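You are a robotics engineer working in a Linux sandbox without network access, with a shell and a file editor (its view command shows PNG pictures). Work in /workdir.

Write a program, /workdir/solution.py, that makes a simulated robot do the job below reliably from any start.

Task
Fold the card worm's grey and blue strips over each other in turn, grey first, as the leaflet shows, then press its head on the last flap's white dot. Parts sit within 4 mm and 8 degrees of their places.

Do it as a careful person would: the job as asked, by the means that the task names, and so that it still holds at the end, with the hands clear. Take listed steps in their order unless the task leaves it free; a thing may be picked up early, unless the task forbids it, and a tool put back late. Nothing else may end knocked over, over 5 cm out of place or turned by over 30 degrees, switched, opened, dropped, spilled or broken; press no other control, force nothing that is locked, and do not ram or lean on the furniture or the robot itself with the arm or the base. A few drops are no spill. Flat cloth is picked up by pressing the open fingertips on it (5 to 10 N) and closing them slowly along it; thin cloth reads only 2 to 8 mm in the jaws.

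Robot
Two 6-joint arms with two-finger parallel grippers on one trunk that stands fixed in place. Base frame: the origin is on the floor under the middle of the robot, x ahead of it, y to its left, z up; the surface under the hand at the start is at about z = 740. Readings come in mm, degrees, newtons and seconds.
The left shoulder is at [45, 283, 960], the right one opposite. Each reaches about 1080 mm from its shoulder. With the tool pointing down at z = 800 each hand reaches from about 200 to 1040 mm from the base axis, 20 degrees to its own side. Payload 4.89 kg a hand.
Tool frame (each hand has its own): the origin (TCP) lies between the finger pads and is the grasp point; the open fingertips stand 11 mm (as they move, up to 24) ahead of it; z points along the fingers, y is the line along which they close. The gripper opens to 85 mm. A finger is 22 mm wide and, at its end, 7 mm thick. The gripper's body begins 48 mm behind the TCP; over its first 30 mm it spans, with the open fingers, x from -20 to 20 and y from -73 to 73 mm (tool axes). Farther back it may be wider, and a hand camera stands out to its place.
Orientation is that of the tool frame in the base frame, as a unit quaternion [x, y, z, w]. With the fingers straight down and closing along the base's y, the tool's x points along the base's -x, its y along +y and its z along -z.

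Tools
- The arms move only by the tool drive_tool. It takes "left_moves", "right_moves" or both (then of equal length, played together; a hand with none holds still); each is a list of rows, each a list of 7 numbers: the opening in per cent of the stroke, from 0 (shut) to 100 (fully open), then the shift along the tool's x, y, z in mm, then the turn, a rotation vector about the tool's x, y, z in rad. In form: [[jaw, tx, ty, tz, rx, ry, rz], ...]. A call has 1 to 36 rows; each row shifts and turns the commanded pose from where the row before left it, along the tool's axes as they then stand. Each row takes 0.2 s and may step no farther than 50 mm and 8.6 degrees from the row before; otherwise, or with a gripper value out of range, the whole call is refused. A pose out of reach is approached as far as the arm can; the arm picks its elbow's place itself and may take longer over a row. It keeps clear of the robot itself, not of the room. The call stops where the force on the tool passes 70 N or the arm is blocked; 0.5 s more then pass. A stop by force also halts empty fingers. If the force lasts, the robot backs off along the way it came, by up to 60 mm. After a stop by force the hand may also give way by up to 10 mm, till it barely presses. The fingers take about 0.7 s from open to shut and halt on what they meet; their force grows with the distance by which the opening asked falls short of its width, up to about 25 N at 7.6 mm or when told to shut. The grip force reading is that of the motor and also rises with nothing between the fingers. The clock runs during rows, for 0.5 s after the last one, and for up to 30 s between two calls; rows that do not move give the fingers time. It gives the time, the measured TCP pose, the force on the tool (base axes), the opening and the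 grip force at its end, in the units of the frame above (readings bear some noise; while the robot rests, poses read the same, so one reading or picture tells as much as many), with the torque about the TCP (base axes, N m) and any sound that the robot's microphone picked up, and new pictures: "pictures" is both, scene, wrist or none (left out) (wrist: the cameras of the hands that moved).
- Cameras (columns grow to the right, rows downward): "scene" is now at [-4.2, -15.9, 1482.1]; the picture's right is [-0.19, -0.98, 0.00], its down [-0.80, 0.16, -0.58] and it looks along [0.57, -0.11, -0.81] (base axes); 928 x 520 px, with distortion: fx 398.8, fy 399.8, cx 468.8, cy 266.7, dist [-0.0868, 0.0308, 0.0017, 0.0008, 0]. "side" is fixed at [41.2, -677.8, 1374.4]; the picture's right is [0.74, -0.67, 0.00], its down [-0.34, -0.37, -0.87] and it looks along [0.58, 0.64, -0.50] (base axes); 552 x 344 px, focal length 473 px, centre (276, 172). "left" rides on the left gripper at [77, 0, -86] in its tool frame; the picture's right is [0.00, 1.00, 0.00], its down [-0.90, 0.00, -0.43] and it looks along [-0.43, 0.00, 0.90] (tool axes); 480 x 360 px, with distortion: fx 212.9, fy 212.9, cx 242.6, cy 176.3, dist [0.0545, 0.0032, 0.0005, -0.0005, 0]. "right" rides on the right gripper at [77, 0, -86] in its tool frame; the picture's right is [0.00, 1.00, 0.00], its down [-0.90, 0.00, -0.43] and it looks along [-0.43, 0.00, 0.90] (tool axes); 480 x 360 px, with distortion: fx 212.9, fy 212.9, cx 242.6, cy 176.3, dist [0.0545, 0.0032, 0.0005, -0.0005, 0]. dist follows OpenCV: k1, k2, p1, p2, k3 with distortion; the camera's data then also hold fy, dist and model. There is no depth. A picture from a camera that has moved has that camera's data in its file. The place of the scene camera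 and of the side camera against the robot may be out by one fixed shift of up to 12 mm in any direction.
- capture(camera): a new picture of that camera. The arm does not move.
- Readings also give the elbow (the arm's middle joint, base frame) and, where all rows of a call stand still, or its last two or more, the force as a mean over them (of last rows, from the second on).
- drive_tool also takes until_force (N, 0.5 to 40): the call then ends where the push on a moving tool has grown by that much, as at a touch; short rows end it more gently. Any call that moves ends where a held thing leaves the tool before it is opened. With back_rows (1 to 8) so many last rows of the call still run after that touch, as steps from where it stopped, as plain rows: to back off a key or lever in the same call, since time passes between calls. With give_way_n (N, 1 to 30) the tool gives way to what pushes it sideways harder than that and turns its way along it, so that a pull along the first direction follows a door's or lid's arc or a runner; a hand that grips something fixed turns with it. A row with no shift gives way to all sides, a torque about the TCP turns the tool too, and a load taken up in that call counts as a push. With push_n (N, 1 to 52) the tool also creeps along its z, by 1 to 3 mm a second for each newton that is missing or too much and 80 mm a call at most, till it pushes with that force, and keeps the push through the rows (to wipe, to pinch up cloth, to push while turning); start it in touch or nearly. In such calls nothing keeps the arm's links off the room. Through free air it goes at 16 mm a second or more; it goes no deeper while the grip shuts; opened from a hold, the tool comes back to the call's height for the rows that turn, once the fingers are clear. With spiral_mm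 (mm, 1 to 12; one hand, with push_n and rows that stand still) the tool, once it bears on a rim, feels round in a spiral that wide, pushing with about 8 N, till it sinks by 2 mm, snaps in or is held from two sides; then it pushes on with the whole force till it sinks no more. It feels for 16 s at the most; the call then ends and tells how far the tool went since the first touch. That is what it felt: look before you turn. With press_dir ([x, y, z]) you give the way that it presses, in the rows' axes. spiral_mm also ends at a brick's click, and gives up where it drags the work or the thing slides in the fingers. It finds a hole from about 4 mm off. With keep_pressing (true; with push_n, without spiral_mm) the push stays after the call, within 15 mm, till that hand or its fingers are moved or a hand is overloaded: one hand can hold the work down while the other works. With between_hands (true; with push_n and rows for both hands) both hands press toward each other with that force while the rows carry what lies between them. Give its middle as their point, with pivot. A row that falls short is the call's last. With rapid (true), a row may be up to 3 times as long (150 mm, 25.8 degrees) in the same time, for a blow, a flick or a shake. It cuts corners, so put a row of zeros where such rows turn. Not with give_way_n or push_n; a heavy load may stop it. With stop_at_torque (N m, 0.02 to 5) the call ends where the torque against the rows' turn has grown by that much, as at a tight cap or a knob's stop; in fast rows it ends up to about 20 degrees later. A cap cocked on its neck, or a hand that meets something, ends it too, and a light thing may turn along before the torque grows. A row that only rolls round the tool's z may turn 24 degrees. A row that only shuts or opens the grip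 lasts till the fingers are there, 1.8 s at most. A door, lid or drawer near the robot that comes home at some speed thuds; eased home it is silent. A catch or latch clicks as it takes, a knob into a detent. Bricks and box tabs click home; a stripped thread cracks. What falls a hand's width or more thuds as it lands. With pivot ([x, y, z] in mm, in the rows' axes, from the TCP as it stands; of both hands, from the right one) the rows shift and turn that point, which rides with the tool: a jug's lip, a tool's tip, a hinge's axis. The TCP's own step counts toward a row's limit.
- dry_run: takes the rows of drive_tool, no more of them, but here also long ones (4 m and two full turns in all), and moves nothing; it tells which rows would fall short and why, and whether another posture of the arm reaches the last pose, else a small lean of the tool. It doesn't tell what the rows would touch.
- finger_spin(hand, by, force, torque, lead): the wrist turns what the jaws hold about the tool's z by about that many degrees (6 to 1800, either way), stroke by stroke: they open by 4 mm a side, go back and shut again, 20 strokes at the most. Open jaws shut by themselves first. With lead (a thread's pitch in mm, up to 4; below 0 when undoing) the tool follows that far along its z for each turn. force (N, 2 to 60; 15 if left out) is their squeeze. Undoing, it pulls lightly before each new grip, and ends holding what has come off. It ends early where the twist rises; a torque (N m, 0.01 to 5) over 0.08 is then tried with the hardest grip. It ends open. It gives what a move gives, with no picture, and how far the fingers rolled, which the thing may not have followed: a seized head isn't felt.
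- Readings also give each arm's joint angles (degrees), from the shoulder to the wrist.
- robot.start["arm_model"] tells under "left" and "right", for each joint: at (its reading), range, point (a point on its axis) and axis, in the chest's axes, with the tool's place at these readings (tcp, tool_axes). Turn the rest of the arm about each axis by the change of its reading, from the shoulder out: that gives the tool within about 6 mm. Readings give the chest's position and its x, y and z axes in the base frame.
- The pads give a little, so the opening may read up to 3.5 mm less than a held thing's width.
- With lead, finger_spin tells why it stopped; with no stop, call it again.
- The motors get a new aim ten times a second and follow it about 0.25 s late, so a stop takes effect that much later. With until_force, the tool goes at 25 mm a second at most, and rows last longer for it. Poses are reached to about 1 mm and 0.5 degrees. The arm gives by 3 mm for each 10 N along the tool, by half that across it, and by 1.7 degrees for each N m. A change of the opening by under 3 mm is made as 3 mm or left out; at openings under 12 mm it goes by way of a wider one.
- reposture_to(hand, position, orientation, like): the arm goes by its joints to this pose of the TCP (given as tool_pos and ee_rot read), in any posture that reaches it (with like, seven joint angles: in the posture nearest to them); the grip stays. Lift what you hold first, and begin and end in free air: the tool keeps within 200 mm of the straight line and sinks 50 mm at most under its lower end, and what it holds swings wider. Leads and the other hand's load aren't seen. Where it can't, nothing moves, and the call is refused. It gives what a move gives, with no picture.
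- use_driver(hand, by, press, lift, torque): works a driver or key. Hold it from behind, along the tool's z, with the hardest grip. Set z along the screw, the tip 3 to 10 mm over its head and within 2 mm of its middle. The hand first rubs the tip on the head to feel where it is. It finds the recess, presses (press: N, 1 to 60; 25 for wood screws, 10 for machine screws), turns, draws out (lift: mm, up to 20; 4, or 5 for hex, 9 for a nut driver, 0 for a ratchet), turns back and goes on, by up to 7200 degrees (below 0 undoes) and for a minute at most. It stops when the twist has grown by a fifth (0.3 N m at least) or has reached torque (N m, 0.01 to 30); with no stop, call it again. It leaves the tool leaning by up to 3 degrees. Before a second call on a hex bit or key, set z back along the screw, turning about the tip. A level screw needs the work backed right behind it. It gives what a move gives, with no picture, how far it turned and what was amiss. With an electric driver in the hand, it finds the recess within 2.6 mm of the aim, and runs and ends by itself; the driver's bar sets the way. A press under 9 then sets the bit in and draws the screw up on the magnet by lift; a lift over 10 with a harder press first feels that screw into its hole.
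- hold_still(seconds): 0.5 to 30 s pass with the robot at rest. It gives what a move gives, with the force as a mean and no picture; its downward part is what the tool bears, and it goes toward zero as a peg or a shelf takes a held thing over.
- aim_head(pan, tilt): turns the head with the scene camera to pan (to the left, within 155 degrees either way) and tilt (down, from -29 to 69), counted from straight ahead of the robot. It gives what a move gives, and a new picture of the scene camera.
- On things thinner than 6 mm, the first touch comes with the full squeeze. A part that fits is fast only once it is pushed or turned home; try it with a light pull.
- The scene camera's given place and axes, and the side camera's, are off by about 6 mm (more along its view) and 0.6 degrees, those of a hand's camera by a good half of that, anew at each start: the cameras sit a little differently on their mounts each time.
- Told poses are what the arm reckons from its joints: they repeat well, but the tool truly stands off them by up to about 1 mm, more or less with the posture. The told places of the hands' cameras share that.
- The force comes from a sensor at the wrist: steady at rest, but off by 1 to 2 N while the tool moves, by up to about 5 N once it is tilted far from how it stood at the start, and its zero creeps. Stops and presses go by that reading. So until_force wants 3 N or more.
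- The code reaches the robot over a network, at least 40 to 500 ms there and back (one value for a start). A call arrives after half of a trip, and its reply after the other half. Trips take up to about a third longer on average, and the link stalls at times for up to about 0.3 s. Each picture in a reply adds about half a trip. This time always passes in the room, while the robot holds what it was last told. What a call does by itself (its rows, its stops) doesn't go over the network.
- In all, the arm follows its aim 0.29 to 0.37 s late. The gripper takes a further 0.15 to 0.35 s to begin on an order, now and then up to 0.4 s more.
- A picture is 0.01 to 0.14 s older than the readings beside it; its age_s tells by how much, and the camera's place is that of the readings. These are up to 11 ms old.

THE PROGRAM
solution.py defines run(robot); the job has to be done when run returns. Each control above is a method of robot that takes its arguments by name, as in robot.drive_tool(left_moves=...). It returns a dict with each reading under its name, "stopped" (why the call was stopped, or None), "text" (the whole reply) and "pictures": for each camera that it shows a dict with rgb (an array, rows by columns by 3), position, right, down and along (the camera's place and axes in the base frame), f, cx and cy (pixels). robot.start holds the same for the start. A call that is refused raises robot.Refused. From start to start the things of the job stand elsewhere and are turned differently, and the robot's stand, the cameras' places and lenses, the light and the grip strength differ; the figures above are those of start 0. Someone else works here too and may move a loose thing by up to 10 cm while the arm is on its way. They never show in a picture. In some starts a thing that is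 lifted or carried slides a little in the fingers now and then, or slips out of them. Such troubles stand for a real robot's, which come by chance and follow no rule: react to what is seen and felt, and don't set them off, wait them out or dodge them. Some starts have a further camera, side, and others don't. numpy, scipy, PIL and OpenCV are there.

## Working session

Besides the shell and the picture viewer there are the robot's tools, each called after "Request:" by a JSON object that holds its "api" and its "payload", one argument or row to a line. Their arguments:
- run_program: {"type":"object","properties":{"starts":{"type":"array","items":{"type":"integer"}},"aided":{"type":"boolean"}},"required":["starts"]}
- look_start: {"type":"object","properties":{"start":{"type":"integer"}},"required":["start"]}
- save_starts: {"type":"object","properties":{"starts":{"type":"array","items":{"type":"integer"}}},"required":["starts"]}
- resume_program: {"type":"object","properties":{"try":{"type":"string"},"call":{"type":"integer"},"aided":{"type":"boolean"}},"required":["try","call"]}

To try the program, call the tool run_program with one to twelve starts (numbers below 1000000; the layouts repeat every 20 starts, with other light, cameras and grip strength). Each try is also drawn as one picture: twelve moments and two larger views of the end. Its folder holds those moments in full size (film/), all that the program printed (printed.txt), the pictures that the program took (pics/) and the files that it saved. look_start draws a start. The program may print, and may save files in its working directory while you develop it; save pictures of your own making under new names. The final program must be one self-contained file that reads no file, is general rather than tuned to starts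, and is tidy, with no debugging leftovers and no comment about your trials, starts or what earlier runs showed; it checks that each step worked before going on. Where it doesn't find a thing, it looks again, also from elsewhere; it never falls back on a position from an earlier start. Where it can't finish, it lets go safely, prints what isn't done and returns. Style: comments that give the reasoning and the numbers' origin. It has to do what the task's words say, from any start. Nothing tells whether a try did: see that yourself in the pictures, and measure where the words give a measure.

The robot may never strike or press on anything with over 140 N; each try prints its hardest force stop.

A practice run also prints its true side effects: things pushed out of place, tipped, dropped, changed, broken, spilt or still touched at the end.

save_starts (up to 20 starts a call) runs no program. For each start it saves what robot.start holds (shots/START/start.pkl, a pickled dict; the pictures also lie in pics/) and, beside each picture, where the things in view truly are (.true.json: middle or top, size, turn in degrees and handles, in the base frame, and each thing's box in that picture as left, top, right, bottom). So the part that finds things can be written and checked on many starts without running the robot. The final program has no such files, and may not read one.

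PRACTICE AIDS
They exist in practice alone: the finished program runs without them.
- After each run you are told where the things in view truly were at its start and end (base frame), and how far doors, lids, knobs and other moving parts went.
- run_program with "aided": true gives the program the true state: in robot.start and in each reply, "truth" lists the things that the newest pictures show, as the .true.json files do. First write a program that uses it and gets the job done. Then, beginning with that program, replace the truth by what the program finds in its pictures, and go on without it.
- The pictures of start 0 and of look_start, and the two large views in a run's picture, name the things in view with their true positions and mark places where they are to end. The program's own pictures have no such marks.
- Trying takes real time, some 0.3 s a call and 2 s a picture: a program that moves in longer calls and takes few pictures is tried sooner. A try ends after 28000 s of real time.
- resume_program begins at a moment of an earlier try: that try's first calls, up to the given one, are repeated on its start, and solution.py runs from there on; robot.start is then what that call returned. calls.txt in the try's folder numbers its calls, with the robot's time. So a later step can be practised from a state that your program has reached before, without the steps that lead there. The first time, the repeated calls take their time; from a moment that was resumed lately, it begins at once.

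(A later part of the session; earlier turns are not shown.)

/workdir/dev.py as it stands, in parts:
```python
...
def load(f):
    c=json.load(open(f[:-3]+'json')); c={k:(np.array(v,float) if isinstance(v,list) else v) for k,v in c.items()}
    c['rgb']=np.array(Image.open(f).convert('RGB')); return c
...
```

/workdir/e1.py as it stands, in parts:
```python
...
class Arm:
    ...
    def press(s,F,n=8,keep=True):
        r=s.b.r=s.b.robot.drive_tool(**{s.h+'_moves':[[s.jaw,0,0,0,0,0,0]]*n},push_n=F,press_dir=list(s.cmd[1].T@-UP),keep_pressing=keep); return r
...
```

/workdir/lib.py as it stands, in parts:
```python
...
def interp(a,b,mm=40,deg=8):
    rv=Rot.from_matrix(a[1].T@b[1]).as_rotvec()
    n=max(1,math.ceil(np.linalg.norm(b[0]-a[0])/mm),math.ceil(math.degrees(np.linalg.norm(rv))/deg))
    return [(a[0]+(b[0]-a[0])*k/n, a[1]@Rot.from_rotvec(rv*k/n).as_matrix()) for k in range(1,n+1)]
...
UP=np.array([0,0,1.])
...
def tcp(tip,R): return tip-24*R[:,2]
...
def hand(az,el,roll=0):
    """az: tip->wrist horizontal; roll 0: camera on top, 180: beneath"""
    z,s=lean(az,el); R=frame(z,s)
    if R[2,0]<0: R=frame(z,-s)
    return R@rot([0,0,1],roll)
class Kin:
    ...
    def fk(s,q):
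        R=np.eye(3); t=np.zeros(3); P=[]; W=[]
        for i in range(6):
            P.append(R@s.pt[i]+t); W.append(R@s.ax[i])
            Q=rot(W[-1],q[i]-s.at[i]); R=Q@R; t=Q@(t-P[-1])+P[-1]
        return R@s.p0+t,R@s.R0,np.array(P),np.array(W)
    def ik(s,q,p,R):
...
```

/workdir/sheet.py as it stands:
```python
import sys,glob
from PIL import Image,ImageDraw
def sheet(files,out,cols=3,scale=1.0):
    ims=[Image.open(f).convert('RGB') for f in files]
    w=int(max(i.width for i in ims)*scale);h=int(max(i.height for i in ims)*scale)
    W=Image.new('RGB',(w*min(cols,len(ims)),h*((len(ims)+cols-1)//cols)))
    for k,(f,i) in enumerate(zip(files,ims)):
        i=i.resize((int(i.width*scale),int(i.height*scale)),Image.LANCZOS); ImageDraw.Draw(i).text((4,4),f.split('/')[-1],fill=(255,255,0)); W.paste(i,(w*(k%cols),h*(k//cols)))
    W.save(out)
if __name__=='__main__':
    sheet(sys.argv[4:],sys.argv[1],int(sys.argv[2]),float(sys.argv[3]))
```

```bash
cd /workdir; head -24 runs/011_start9/printed.txt | cut -c1-230 | sed 's/hand out of reach, approached as far as the arm can//'; python3 sheet.py /tmp/s.png 2 0.9 $(ls runs/011_start9/pics/*scene.png | sed -n '4p;5p;8p;9p')
```

```text
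head w 40.3
[22.6, 26.4, 0.0, 121.0, 147.5, 90.1, 108.7]
leaf w 72.5
# grip [470, -77, 762.0] -86.0 0 | -2.1 -0.5 -0.7 0 0 0 0
# carried [409, -25, 762.0] -45.0 0 | -2.1 -0.6 -0.7 0 0 0 0
# moved [409, -25, 762.0] -45.0 0 | -2.1 -0.6 -0.7 0 0 0 0
[397.5 -15.  749. ]
FOLD 1
# in [409, -25, 762.0] -45.0 0 | -2.1 -0.6 -0.7 0 0 0 0
# A [409, -25, 762.0] -45.0 0 | 70.7 -0.6 -1.0 0 0.2 0 0
# A free [409, -25, 762.0] -45.0 0 | 18.7 -0.6 -1.4 0 0 0 0
# B in [407, -21, 763.0] -53.0 2 | 17.7 -0.9 -1.2 -0.1 -0.7 0.0 0
# B [406, -22, 762.0] -54.0 0 | 169.4 -1.7 2.0 -0.4 0.8 0 -0.1
# press -1.4 -3.0 [-1.0, -2.6, 27.6] [406, -22, 762.0] -53.0 0 | 184.0 -6.6 2.5 -0.4 1.0 0 -0.1
off right 26.1 [24.2, 20.4, 0.0, 160.2, 226.7, 74.6, 75.7] [0.8, -1.9, 1.5] ["right : row 3 (row 3: the arm would meet the robot's body; short by 27.0 mm and 0.0 degrees)"]
# free [406, -22, 762.0] -53.0 0 | 123.0 -1.5 0.9 -0.4 0.8 0 -0.1
# end [406, -22, 762.0] -53.0 0 | 122.6 -1.5 0.9 -0.4 0.8 0 -0.1
FOLD 2
off left 12.8 [13.5, 9.7, 0.0, 159.1, 206.1, 57.5, 54.5] [-1.4, -0.5, 0.4] ["left : row 11 (row 11: the arm would meet the robot's body; short by 13.0 mm and 7.0 degrees)"]
off right 63.5 [24.1, 19.9, 0.0, 160.2, 225.9, 74.5, 75.7] [0.3, -1.9, 1.8] ["right : row 1 (row 1: the arm would meet the robot's body; short by 6.0 mm and 7.0 degrees)"]
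off left 8.4 [23.3, 43.3, 0.0, 145.9, 230.7, 63.7, 63.2] [-1.6, -0.2, 0.7] []
off right 27.4 [28.6, 44.7, 0.0, 148.2, 239.2, 77.9, 78.8] [-2.1, -5.0, 8.0] []
off right 46.3 [29.7, 42.9, 0.0, 145.5, 234.2, 78.9, 79.3] [-5.0, -13.3, 10.3] []
# in [414, -20, 762.0] -49.0 0 | 133.7 -30.0 1.2 27.8 -0.1 2.3 -0.1
```

View /tmp/s.png

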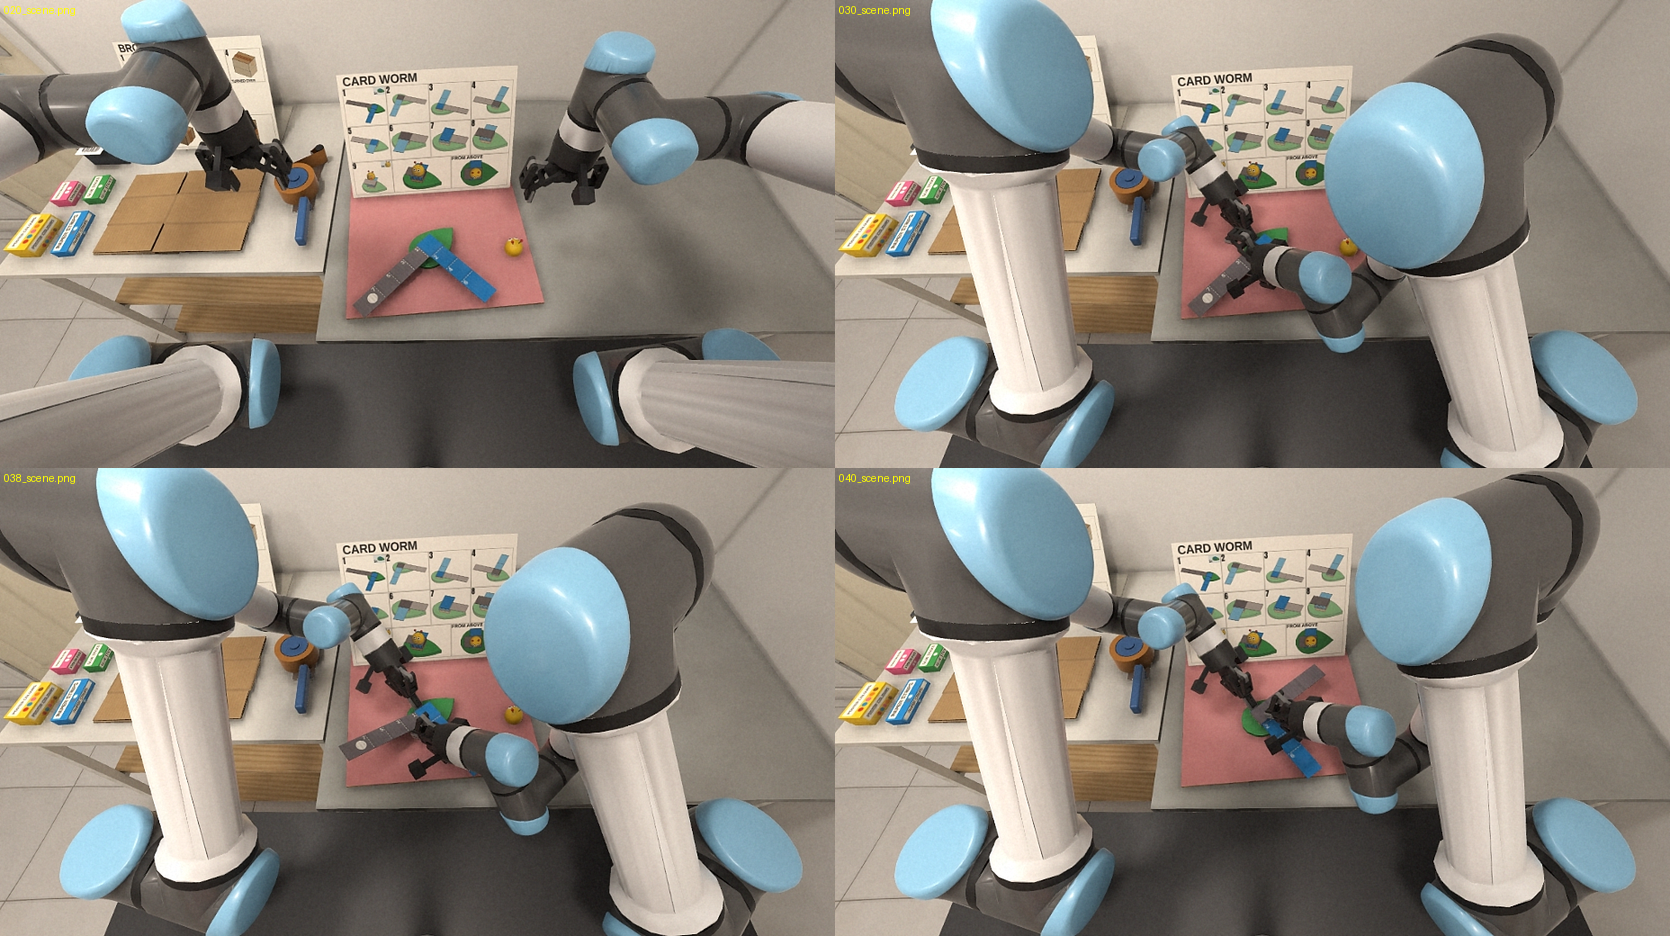

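```bash
cd /workdir
cat > k1.py <<'EOF'
from lib import *
import pickle
st=pickle.load(open('shots/9/start.pkl','rb'))
np.set_printoptions(precision=0,suppress=True,linewidth=200)
def az(a): return np.array([math.cos(math.radians(a)),math.sin(math.radians(a)),0.])
def sol(h,p,R):
    K=Kin(st,h); q=K.at; p0,R0,_,_=K.fk(q)
    for pp,RR in interp((p0,R0),(p,R)):
        q=K.ik(q,pp,RR)
        if q is None: return -1
    return int(q[2])
for O in ([340,0],[360,0],[360,-25],[360,25],[400,0]):
    O=np.array(O+[749.]); out=[]
    for h,a,sg in (('left',135,1),('right',225,-1)):
        s=az(a); d=np.cross(s,UP)
        for el,dev in ((45,0),(45,20),(50,0),(50,15)):
            R=hand(az(a-sg*dev),el,90*sg)
            if el==45: out.append((h[0],'hold',dev,[sol(h,tcp(O+s*l+UP*z,R),R) for l,z in ((29,17),(45,60),(45,100))]))
            else: out.append((h[0],'fold',dev,[sol(h,tcp(O+s*l+UP*z+d*x,R),R) for l,z,x in ((45,8,68),(45,80,68),(10,35,19),(45,100,19))]))
    print(O); print(' ',*out[:4]); print(' ',*out[4:])
EOF
python3 k1.py
```

```text
[340.   0. 749.]
  ('l', 'hold', 0, [151, 155, 155]) ('l', 'hold', 20, [153, 157, 157]) ('l', 'fold', 0, [155, 156, 148, 154]) ('l', 'fold', 15, [156, 156, 150, 155])
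  ('r', 'hold', 0, [151, 155, 155]) ('r', 'hold', 20, [153, 157, 157]) ('r', 'fold', 0, [147, 149, 147, 152]) ('r', 'fold', 15, [150, 151, 148, 154])
[360.   0. 749.]
  ('l', 'hold', 0, [149, 153, 154]) ('l', 'hold', 20, [151, 155, 155]) ('l', 'fold', 0, [153, 154, 147, 152]) ('l', 'fold', 15, [153, 154, 148, 153])
  ('r', 'hold', 0, [149, 153, 154]) ('r', 'hold', 20, [151, 155, 155]) ('r', 'fold', 0, [146, 148, 145, 151]) ('r', 'fold', 15, [149, 150, 147, 152])
[360. -25. 749.]
  ('l', 'hold', 0, [146, 150, 150]) ('l', 'hold', 20, [148, 152, 152]) ('l', 'fold', 0, [150, 151, 143, 149]) ('l', 'fold', 15, [150, 151, 144, 150])
  ('r', 'hold', 0, [153, 157, 158]) ('r', 'hold', 20, [154, 159, 159]) ('r', 'fold', 0, [150, 152, 149, 154]) ('r', 'fold', 15, [152, 154, 150, 156])
[360.  25. 749.]
  ('l', 'hold', 0, [153, 157, 158]) ('l', 'hold', 20, [154, 159, 159]) ('l', 'fold', 0, [156, 157, 150, 156]) ('l', 'fold', 15, [156, 157, 151, 156])
  ('r', 'hold', 0, [146, 150, 150]) ('r', 'hold', 20, [148, 152, 152]) ('r', 'fold', 0, [143, 144, 142, 147]) ('r', 'fold', 15, [145, 146, 143, 149])
[400.   0. 749.]
  ('l', 'hold', 0, [146, 150, 150]) ('l', 'hold', 20, [147, 151, 151]) ('l', 'fold', 0, [149, 150, 143, 149]) ('l', 'fold', 15, [148, 149, 143, 149])
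  ('r', 'hold', 0, [146, 150, 150]) ('r', 'hold', 20, [147, 151, 151]) ('r', 'fold', 0, [144, 145, 142, 148]) ('r', 'fold', 15, [146, 147, 143, 148])
```

```bash
cd /workdir && ls && cat lib.py && cat e1.py && cat mk.sh
```

```text
crop.py
dev.py
e1.py
k1.py
lib.py
mk.sh
pics
runs
sheet.py
shots
solution.py
start0
import numpy as np, cv2, math
from scipy.spatial.transform import Rotation as Rot

VERB=False
def unit(v):
    v=np.asarray(v,float); return v/np.linalg.norm(v)
def frame(z,y):
    z=unit(z); y=np.asarray(y,float); y=unit(y-z*(y@z)); return np.column_stack([np.cross(y,z),y,z])
def rot(axis,deg):
    return Rot.from_rotvec(unit(axis)*math.radians(deg)).as_matrix()
def pose(r,h):
    return np.array(r[h+'_tool_pos'],float), Rot.from_quat(r[h+'_ee_rot']).as_matrix()
def interp(a,b,mm=40,deg=8):
    rv=Rot.from_matrix(a[1].T@b[1]).as_rotvec()
    n=max(1,math.ceil(np.linalg.norm(b[0]-a[0])/mm),math.ceil(math.degrees(np.linalg.norm(rv))/deg))
    return [(a[0]+(b[0]-a[0])*k/n, a[1]@Rot.from_rotvec(rv*k/n).as_matrix()) for k in range(1,n+1)]
def rows(a,path,jaw):
    out=[]
    for b in path:
        out.append([float(jaw)]+[float(x) for x in a[1].T@(b[0]-a[0])]+[float(x) for x in Rot.from_matrix(a[1].T@b[1]).as_rotvec()]); a=b
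    return out
class Bot:
    def __init__(s,robot):
        s.robot=robot; s.r=robot.start; s.jaw={h:min(100,s.r[h+'_grip_width']/0.85) for h in('left','right')}
    def pose(s,h): return pose(s.r,h)
    def follow(s,h,path,jaw=None,pictures=None,**kw):
        if jaw is not None: s.jaw[h]=jaw
        rr=rows(s.pose(h),path,s.jaw[h])
        for i in range(0,len(rr),36):
            k=dict(kw)
            if pictures and i+36>=len(rr): k['pictures']=pictures
            s.r=s.robot.drive_tool(**{h+'_moves':rr[i:i+36]},**k)
            if s.r['stopped']: ('asked' in s.r['stopped']) or print('STOP',s.r['stopped'][:150]); break
        return s.r
    def move(s,h,p,R=None,mm=40,deg=8,**kw):
        a=s.pose(h); R=a[1] if R is None else R
        r=s.follow(h,interp(a,(np.array(p,float),R),mm,deg),**kw)
        b=s.pose(h)
        if VERB: print(h,'t',r['t'],'err',np.round(b[0]-p,1),round(math.degrees(np.linalg.norm(Rot.from_matrix(b[1].T@R).as_rotvec())),1),'F',r[h+'_ft_force'],'w',r[h+'_grip_width'],'q',r[h+'_joint angles'])
        return r
CAM_P=np.array([77,0,-86.]); CAM_R=np.column_stack([[0,1,0],[-0.902,0,-0.4318],[-0.4318,0,0.902]])
def look_pose(target,direction,dist,right):
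    a=unit(direction); r=np.array(right,float); r=unit(r-a*(r@a)); C=np.column_stack([r,np.cross(a,r),a])
    R=Rot.from_matrix(C@CAM_R.T).as_matrix(); c=np.array(target,float)-a*dist
    return c-R@CAM_P,R
UP=np.array([0,0,1.])
def truth(r): return {t['name']:t for t in r.get('truth',[])}
def worm_frame(r):
    w=truth(r)['card worm']; a=math.radians(w['yaw']+180); u=np.array([math.cos(a),math.sin(a),0]); v=np.cross(UP,u)
    O=np.array(w['centre'])+14.7*u; O[2]=w['foot_top_z'][0]
    return O,u,v
FL=['first grey','first blue','second grey','second blue','third grey','third blue','last grey']
def state(r):
    t=truth(r); w=t.get('card worm',{})
    return 'worm %s %s %s | '%(w.get('centre'),w.get('yaw'),w.get('tilt'))+' '.join('%s'%t.get('card worm %s flap'%n,{}).get('now') for n in FL)
def tcp(tip,R): return tip-24*R[:,2]
def lean(az,el,xup=True):
    """hand comes from horizontal direction az (vector from tip to wrist), elevation el; tool y in the vertical plane or level"""
    az=unit(az); z=-(az*math.cos(math.radians(el))+UP*math.sin(math.radians(el)))
    side=np.cross(UP,az)
    return z,side
def hand(az,el,roll=0):
    """az: tip->wrist horizontal; roll 0: camera on top, 180: beneath"""
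    z,s=lean(az,el); R=frame(z,s)
    if R[2,0]<0: R=frame(z,-s)
    return R@rot([0,0,1],roll)
class Kin:
    def __init__(s,start,h):
        m=start['arm_model'][h]; c=np.array(start['chest position']); A=np.array(start['chest axes']).T
        k=[0,1,3,4,5,6]
        s.at=np.array(m['at'])[k]; s.lim=np.array(m['range'])[k]; s.pt=np.array(m['point'])[k]@A.T+c; s.ax=np.array(m['axis'])[k]@A.T
        s.p0=A@m['tcp']+c; s.R0=A@np.array(m['tool_axes']).T
    def fk(s,q):
        R=np.eye(3); t=np.zeros(3); P=[]; W=[]
        for i in range(6):
            P.append(R@s.pt[i]+t); W.append(R@s.ax[i])
            Q=rot(W[-1],q[i]-s.at[i]); R=Q@R; t=Q@(t-P[-1])+P[-1]
        return R@s.p0+t,R@s.R0,np.array(P),np.array(W)
    def ik(s,q,p,R):
        q=np.array(q,float)
        for _ in range(30):
            p1,R1,P,W=s.fk(q); e=np.r_[p-p1,200*Rot.from_matrix(R@R1.T).as_rotvec()]
            if np.abs(e).max()<0.05: return q
            J=np.vstack([np.cross(W,p1-P).T,200*W.T]); dq=np.linalg.solve(J.T@J+25*np.eye(6),J.T@e)
            q+=np.degrees(dq)*min(1,0.3/np.abs(dq).max())
        return None
def az(a): return np.array([math.cos(math.radians(a)),math.sin(math.radians(a)),0.])
class Arm:
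    def __init__(s,b,h): s.b=b; s.h=h; s.cmd=b.pose(h); s.jaw=100
    def drive(s,path,jaw=None,**kw):
        if jaw is not None: s.jaw=jaw
        rr=rows(s.cmd,path,s.jaw)
        for i in range(0,len(rr),36):
            r=s.b.r=s.b.robot.drive_tool(**{s.h+'_moves':rr[i:i+36]},**kw)
            if r['stopped']:
                if 'asked' not in r['stopped']: print('STOP',s.h,r['stopped'][:150])
                s.cmd=s.b.pose(s.h); return r
        s.cmd=path[-1]
        e=np.linalg.norm(s.b.pose(s.h)[0]-s.cmd[0])
        if e>2.5: print('off',s.h,round(e,1),r[s.h+'_joint angles'],r[s.h+'_ft_force'],[l for l in r['text'].split('\n') if 'short' in l])
        return r
    def go(s,*pts,mm=40,**kw):
        path=[]; a=s.cmd
        for p in pts:
            bb=(np.array(p[0],float),p[1]) if isinstance(p,tuple) else (np.array(p,float),a[1])
            path+=interp(a,bb,mm); a=bb
        return s.drive(path,**kw)
    def grip(s,jaw): return s.drive([s.cmd],jaw=jaw)
    def sync(s): s.cmd=s.b.pose(s.h)
    def touch(s,depth,F=4): return s.go(s.cmd[0]-UP*depth,mm=2,until_force=F)
    def press(s,F,n=8,keep=True):
        r=s.b.r=s.b.robot.drive_tool(**{s.h+'_moves':[[s.jaw,0,0,0,0,0,0]]*n},push_n=F,press_dir=list(s.cmd[1].T@-UP),keep_pressing=keep); return r
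    def lift(s,vec):
        s.b.r=s.b.robot.drive_tool(**{s.h+'_moves':rows(s.cmd,interp(s.cmd,(s.cmd[0]+vec,s.cmd[1]),10),s.jaw)}); s.sync()
def down(y): return frame([0,0,-1],y)
EL=42
def fold(b,arms,O,u,k,see):
    d=rot(UP,90*k)@u; s=np.cross(UP,d)
    F,Hd=(arms['left'],arms['right']) if s[1]>0 else (arms['right'],arms['left'])
    R=hand(s,EL,90 if F.h=='left' else -90); Rh=hand(-s,EL,90 if Hd.h=='left' else -90)
    hz=25.5+2*k   # hinge height
    H=O+22.5*d+UP*hz
    def e(a): return d*math.cos(math.radians(a))+UP*math.sin(math.radians(a))
    hold=O-29*s+UP*17.2
    if k%4==3: hold=hold-8*s
    if k%2==0: hold=hold+5*u
    Hd.go((tcp(hold-s*70+UP*110,Rh),Rh),jaw=0)
    # stage A: lower finger of the open jaw
    up=R[:,1]*np.sign(R[2,1])
    def open_tcp(p): return p+42.5*up-11*R[:,2]   # p: inner corner of lower finger's tip
    p0=O+d*68+s*30+UP*(hz-17.5)
    F.go((open_tcp(p0+s*60+UP*90),R),jaw=100)
    Hd.go(tcp(hold-s*12+UP*30,Rh),tcp(hold-s*4+UP*8,Rh),tcp(hold+UP*4,Rh),mm=25)
    Hd.touch(12); zt=b.pose(Hd.h)[0][2]-tcp(hold,Rh)[2]; Hd.press(14)
    F.go(open_tcp(p0+UP*30),open_tcp(p0),mm=25)
    F.go(open_tcp(p0-s*20),mm=10); see('in')
    F.go(open_tcp(p0-s*20+UP*20),open_tcp(p0-s*20+UP*38-d*10),open_tcp(p0-s*20+UP*46-d*18),mm=6); see('A')
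    F.go(open_tcp(p0+s*25+UP*46-d*14),mm=15); see('A free')
    p1=H+d*38+UP*0
    F.go(tcp(p1+s*45+UP*10,R),jaw=0); F.grip(0)
    F.go(tcp(p1+s*45-UP*0,R),tcp(p1+s*9,R),mm=15); see('B in')
    F.drive([(tcp(H+e(a)*np.interp(a,[0,90,150],[38,34,24])+s*9,R),R) for a in range(6,151,8)]); see('B')
    F.go(tcp(O+d*14+s*9+UP*(hz+13),R),mm=8)
    F.touch(14); zf=b.pose(F.h)[0][2]-tcp(O+UP*(hz+2.5+5.2),R)[2]; r=F.press(28,10); see('press %.1f %.1f %s'%(zt,zf,r[F.h+'_ft_force']))
    F.lift(UP*30+s*10); F.go(tcp(O+s*100+UP*130,R)); see('free')
    Hd.lift(UP*15-s*15); Hd.go(tcp(hold-s*70+UP*110,Rh))
def run(robot):
    b=Bot(robot); arms={h:Arm(b,h) for h in('left','right')}; L,Rt=arms['left'],arms['right']
    def see(tag):
        r=robot.capture(camera='scene'); print('#',tag,state(r)[5:].replace('.0,',',').replace('-0.0','0')); return r
    O,u,v=worm_frame(robot.start); T=truth(robot.start)
    D=down([0,1,0])
    L.go(([400,300,1000],D)); Rt.go(([400,-330,1000],D))
    hp=np.array(T['worm head']['centre']); hp[2]=749+26
    W=np.array([T['concertina leaflet']['centre'][0]-96.5-175,-15,749])
    Rt.go(hp+UP*100,hp,jaw=75); Rt.grip(0); print('head w',b.r['right_grip_width'])
    pk=np.array([W[0],-215,hp[2]]); Rt.go(hp+UP*60,pk+UP*60,pk+UP*0.5,mm=25); Rt.grip(75); Rt.go(pk+UP*80,jaw=100)
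    G=down(-v) if Rt.cmd[1][:,1]@v<0 else down(v)
    G=down(-v)
    g=O-42*u+UP*19
    Rt.go((g+UP*80,G),g+UP*20); Rt.go(g,mm=10); print(b.r['right_joint angles']); Rt.grip(0); print('leaf w',b.r['right_grip_width']); see('grip')
    u2=az(135); v2=np.cross(UP,u2); g2=W-42*u2+UP*19
    Rt.go(g+UP*4,(g2+UP*4,down(-v2)),g2,mm=10); see('carried'); Rt.grip(100); Rt.go(g2+UP*100); Rt.go(([400,-250,950],D))
    r=see('moved'); print(W)
    for k in range(2):
        O,u,v=worm_frame(r); print('FOLD',k+1)
        fold(b,arms,O,u,k,see); r=see('end')
#!/bin/bash
cat lib.py "$1" > solution.py
```

```bash
cd /workdir && cat dev.py sheet.py crop.py k1.py; ls runs; ls runs/011*; cat runs/011*/printed.txt | head -120
```

```text
import json,numpy as np,cv2,math
from PIL import Image,ImageDraw
def load(f):
    c=json.load(open(f[:-3]+'json')); c={k:(np.array(v,float) if isinstance(v,list) else v) for k,v in c.items()}
    c['rgb']=np.array(Image.open(f).convert('RGB')); return c
def project(c,P):
    d=np.asarray(P,float)-c['position']; z=d@c['along']; x=d@c['right']/z; y=d@c['down']/z
    k=c.get('dist',np.zeros(5)); r2=x*x+y*y; s=1+k[0]*r2+k[1]*r2*r2
    xd=x*s+2*k[2]*x*y+k[3]*(r2+2*x*x); yd=y*s+k[2]*(r2+2*y*y)+2*k[3]*x*y
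    return np.stack([c['cx']+c['f']*xd,c['cy']+c.get('fy',c['f'])*yd],-1)
def rectify(c,O,a,b,ar,br,s=4,grid=10):
    A,B=np.meshgrid(np.arange(ar[0],ar[1],1/s),np.arange(br[1],br[0],-1/s))
    P=np.array(O)+A[...,None]*a+B[...,None]*b; m=project(c,P).astype('f4')
    im=cv2.remap(c['rgb'],m[...,0],m[...,1],cv2.INTER_CUBIC)
    if grid:
        for x in range(int(math.ceil(ar[0]/grid))*grid,ar[1],grid):
            for y in range(int(math.ceil(br[0]/grid))*grid,br[1],grid):
                cv2.circle(im,(int((x-ar[0])*s),int((br[1]-y)*s)),2 if x%50==0 and y%50==0 else 1,(255,255,0) if x and y else (255,0,0),-1)
    return im
import sys,glob
from PIL import Image,ImageDraw
def sheet(files,out,cols=3,scale=1.0):
    ims=[Image.open(f).convert('RGB') for f in files]
    w=int(max(i.width for i in ims)*scale);h=int(max(i.height for i in ims)*scale)
    W=Image.new('RGB',(w*min(cols,len(ims)),h*((len(ims)+cols-1)//cols)))
    for k,(f,i) in enumerate(zip(files,ims)):
        i=i.resize((int(i.width*scale),int(i.height*scale)),Image.LANCZOS); ImageDraw.Draw(i).text((4,4),f.split('/')[-1],fill=(255,255,0)); W.paste(i,(w*(k%cols),h*(k//cols)))
    W.save(out)
if __name__=='__main__':
    sheet(sys.argv[4:],sys.argv[1],int(sys.argv[2]),float(sys.argv[3]))
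import sys,json,numpy as np,cv2
from PIL import Image,ImageDraw
def proj(c,P):
    d=np.array(P,float)-c['position']; x=d@c['right']/(d@c['along']); y=d@c['down']/(d@c['along'])
    k=c.get('dist',[0]*5); r2=x*x+y*y; s=1+k[0]*r2+k[1]*r2*r2
    return c['cx']+c['f']*x*s, c['cy']+c.get('fy',c['f'])*y*s, d@c['along']
out,cols,size,half=sys.argv[1],int(sys.argv[2]),int(sys.argv[3]),float(sys.argv[4]); P=[float(x) for x in sys.argv[5].split(',')]; fs=sys.argv[6:]
W=Image.new('RGB',(size*min(cols,len(fs)),size*((len(fs)+cols-1)//cols)))
for k,f in enumerate(fs):
    c=json.load(open(f[:-3]+'json')); x,y,z=proj(c,P); h=half*c['f']/z
    i=Image.open(f).convert('RGB').crop((int(x-h),int(y-h),int(x+h),int(y+h))).resize((size,size),Image.LANCZOS)
    ImageDraw.Draw(i).text((4,4),f.split('/')[-1],fill=(255,255,0)); W.paste(i,(size*(k%cols),size*(k//cols)))
W.save(out)
from lib import *
import pickle
st=pickle.load(open('shots/9/start.pkl','rb'))
np.set_printoptions(precision=0,suppress=True,linewidth=200)
def az(a): return np.array([math.cos(math.radians(a)),math.sin(math.radians(a)),0.])
def sol(h,p,R):
    K=Kin(st,h); q=K.at; p0,R0,_,_=K.fk(q)
    for pp,RR in interp((p0,R0),(p,R)):
        q=K.ik(q,pp,RR)
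        if q is None: return -1
    return int(q[2])
for O in ([340,0],[360,0],[360,-25],[360,25],[400,0]):
    O=np.array(O+[749.]); out=[]
    for h,a,sg in (('left',135,1),('right',225,-1)):
        s=az(a); d=np.cross(s,UP)
        for el,dev in ((45,0),(45,20),(50,0),(50,15)):
            R=hand(az(a-sg*dev),el,90*sg)
            if el==45: out.append((h[0],'hold',dev,[sol(h,tcp(O+s*l+UP*z,R),R) for l,z in ((29,17),(45,60),(45,100))]))
            else: out.append((h[0],'fold',dev,[sol(h,tcp(O+s*l+UP*z+d*x,R),R) for l,z,x in ((45,8,68),(45,80,68),(10,35,19),(45,100,19))]))
    print(O); print(' ',*out[:4]); print(' ',*out[4:])
002_start0
003_start0
004_start0
005_start9
006_start9
007_start9
008_start9
009_start9
010_start9
011_start9
calls.txt
film
film.png
pics
printed.txt
solution.py
head w 40.3
[22.6, 26.4, 0.0, 121.0, 147.5, 90.1, 108.7]
leaf w 72.5
# grip [470, -77, 762.0] -86.0 0 | -2.1 -0.5 -0.7 0 0 0 0
# carried [409, -25, 762.0] -45.0 0 | -2.1 -0.6 -0.7 0 0 0 0
# moved [409, -25, 762.0] -45.0 0 | -2.1 -0.6 -0.7 0 0 0 0
[397.5 -15.  749. ]
FOLD 1
# in [409, -25, 762.0] -45.0 0 | -2.1 -0.6 -0.7 0 0 0 0
# A [409, -25, 762.0] -45.0 0 | 70.7 -0.6 -1.0 0 0.2 0 0
# A free [409, -25, 762.0] -45.0 0 | 18.7 -0.6 -1.4 0 0 0 0
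# B in [407, -21, 763.0] -53.0 2 | 17.7 -0.9 -1.2 -0.1 -0.7 0.0 0
# B [406, -22, 762.0] -54.0 0 | 169.4 -1.7 2.0 -0.4 0.8 0 -0.1
# press -1.4 -3.0 [-1.0, -2.6, 27.6] [406, -22, 762.0] -53.0 0 | 184.0 -6.6 2.5 -0.4 1.0 0 -0.1
off right 26.1 [24.2, 20.4, 0.0, 160.2, 226.7, 74.6, 75.7] [0.8, -1.9, 1.5] ["right hand out of reach, approached as far as the arm can: row 3 (row 3: the arm would meet the robot's body; short by 27.0 mm and 0.0 degrees)"]
# free [406, -22, 762.0] -53.0 0 | 123.0 -1.5 0.9 -0.4 0.8 0 -0.1
# end [406, -22, 762.0] -53.0 0 | 122.6 -1.5 0.9 -0.4 0.8 0 -0.1
FOLD 2
off left 12.8 [13.5, 9.7, 0.0, 159.1, 206.1, 57.5, 54.5] [-1.4, -0.5, 0.4] ["left hand out of reach, approached as far as the arm can: row 11 (row 11: the arm would meet the robot's body; short by 13.0 mm and 7.0 degrees)"]
off right 63.5 [24.1, 19.9, 0.0, 160.2, 225.9, 74.5, 75.7] [0.3, -1.9, 1.8] ["right hand out of reach, approached as far as the arm can: row 1 (row 1: the arm would meet the robot's body; short by 6.0 mm and 7.0 degrees)"]
off left 8.4 [23.3, 43.3, 0.0, 145.9, 230.7, 63.7, 63.2] [-1.6, -0.2, 0.7] []
off right 27.4 [28.6, 44.7, 0.0, 148.2, 239.2, 77.9, 78.8] [-2.1, -5.0, 8.0] []
off right 46.3 [29.7, 42.9, 0.0, 145.5, 234.2, 78.9, 79.3] [-5.0, -13.3, 10.3] []
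# in [414, -20, 762.0] -49.0 0 | 133.7 -30.0 1.2 27.8 -0.1 2.3 -0.1
off right 46.4 [26.4, 33.3, 0.0, 147.1, 226.7, 76.1, 77.3] [0.6, -1.8, 1.5] []
# A [414, -21, 762.0] -49.0 0 | 135.4 -14.3 1.2 10.8 -0.1 1.2 -0.1
off right 17.9 [24.1, 34.2, 0.0, 154.2, 234.3, 74.4, 75.7] [0.8, -2.2, 1.7] []
# A free [414, -21, 762.0] -49.0 0 | 135.7 -14.3 1.2 10.8 -0.1 1.2 -0.1
off right 52.6 [23.1, 49.6, 0.0, 156.5, 251.8, 73.9, 74.9] [0.9, -2.1, 1.9] []
off right 52.7 [23.2, 49.6, 0.0, 156.5, 251.8, 73.9, 74.9] [0.7, -2.0, 1.6] []
off right 31.7 [23.2, 49.6, 0.0, 156.5, 251.8, 73.9, 74.9] [0.9, -2.1, 1.8] ["right hand out of reach, approached as far as the arm can: row 1 (row 1: the arm would meet the robot's body; short by 10.0 mm and 0.0 degrees)"]
# B in [414, -22, 762.0] -49.0 0 | 136.3 -14.5 1.2 9.1 -0.1 1.1 -0.1
off right 97.7 [9.6, 45.7, 0.0, 158.6, 246.2, 64.5, 64.4] [-0.3, -2.1, 1.8] []
# B [414, -22, 762.0] -49.0 0 | 136.4 -14.5 1.2 9.1 -0.1 1.1 -0.1
off right 81.9 [12.5, 45.6, 0.0, 158.4, 247.0, 66.4, 66.7] [1.0, -2.2, 1.6] []
off right 82.6 [12.4, 46.2, 0.0, 158.4, 247.5, 66.4, 66.7] [0.7, -2.1, 1.4] []
# press -1.1 2.8 [0.8, -2.1, 1.7] [414, -22, 762.0] -49.0 0 | 136.2 -14.5 1.2 9.1 -0.1 1.0 -0.1
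# free [416, -21, 762.0] -46.0 0 | 131.7 -14.3 2.7 9.1 -2.7 1.0 1.7
off left 18.3 [15.4, 16.4, 0.0, 159.5, 214.1, 58.7, 56.5] [-1.5, -0.6, 0.3] ["left hand out of reach, approached as far as the arm can: row 3 (row 3: the arm would meet the robot's body; short by 19.0 mm and 0.0 degrees)"]
# end [417, -19, 762.0] -45.0 0 | 127.2 -14.2 2.5 9.1 -0.2 1.0 1.7
```

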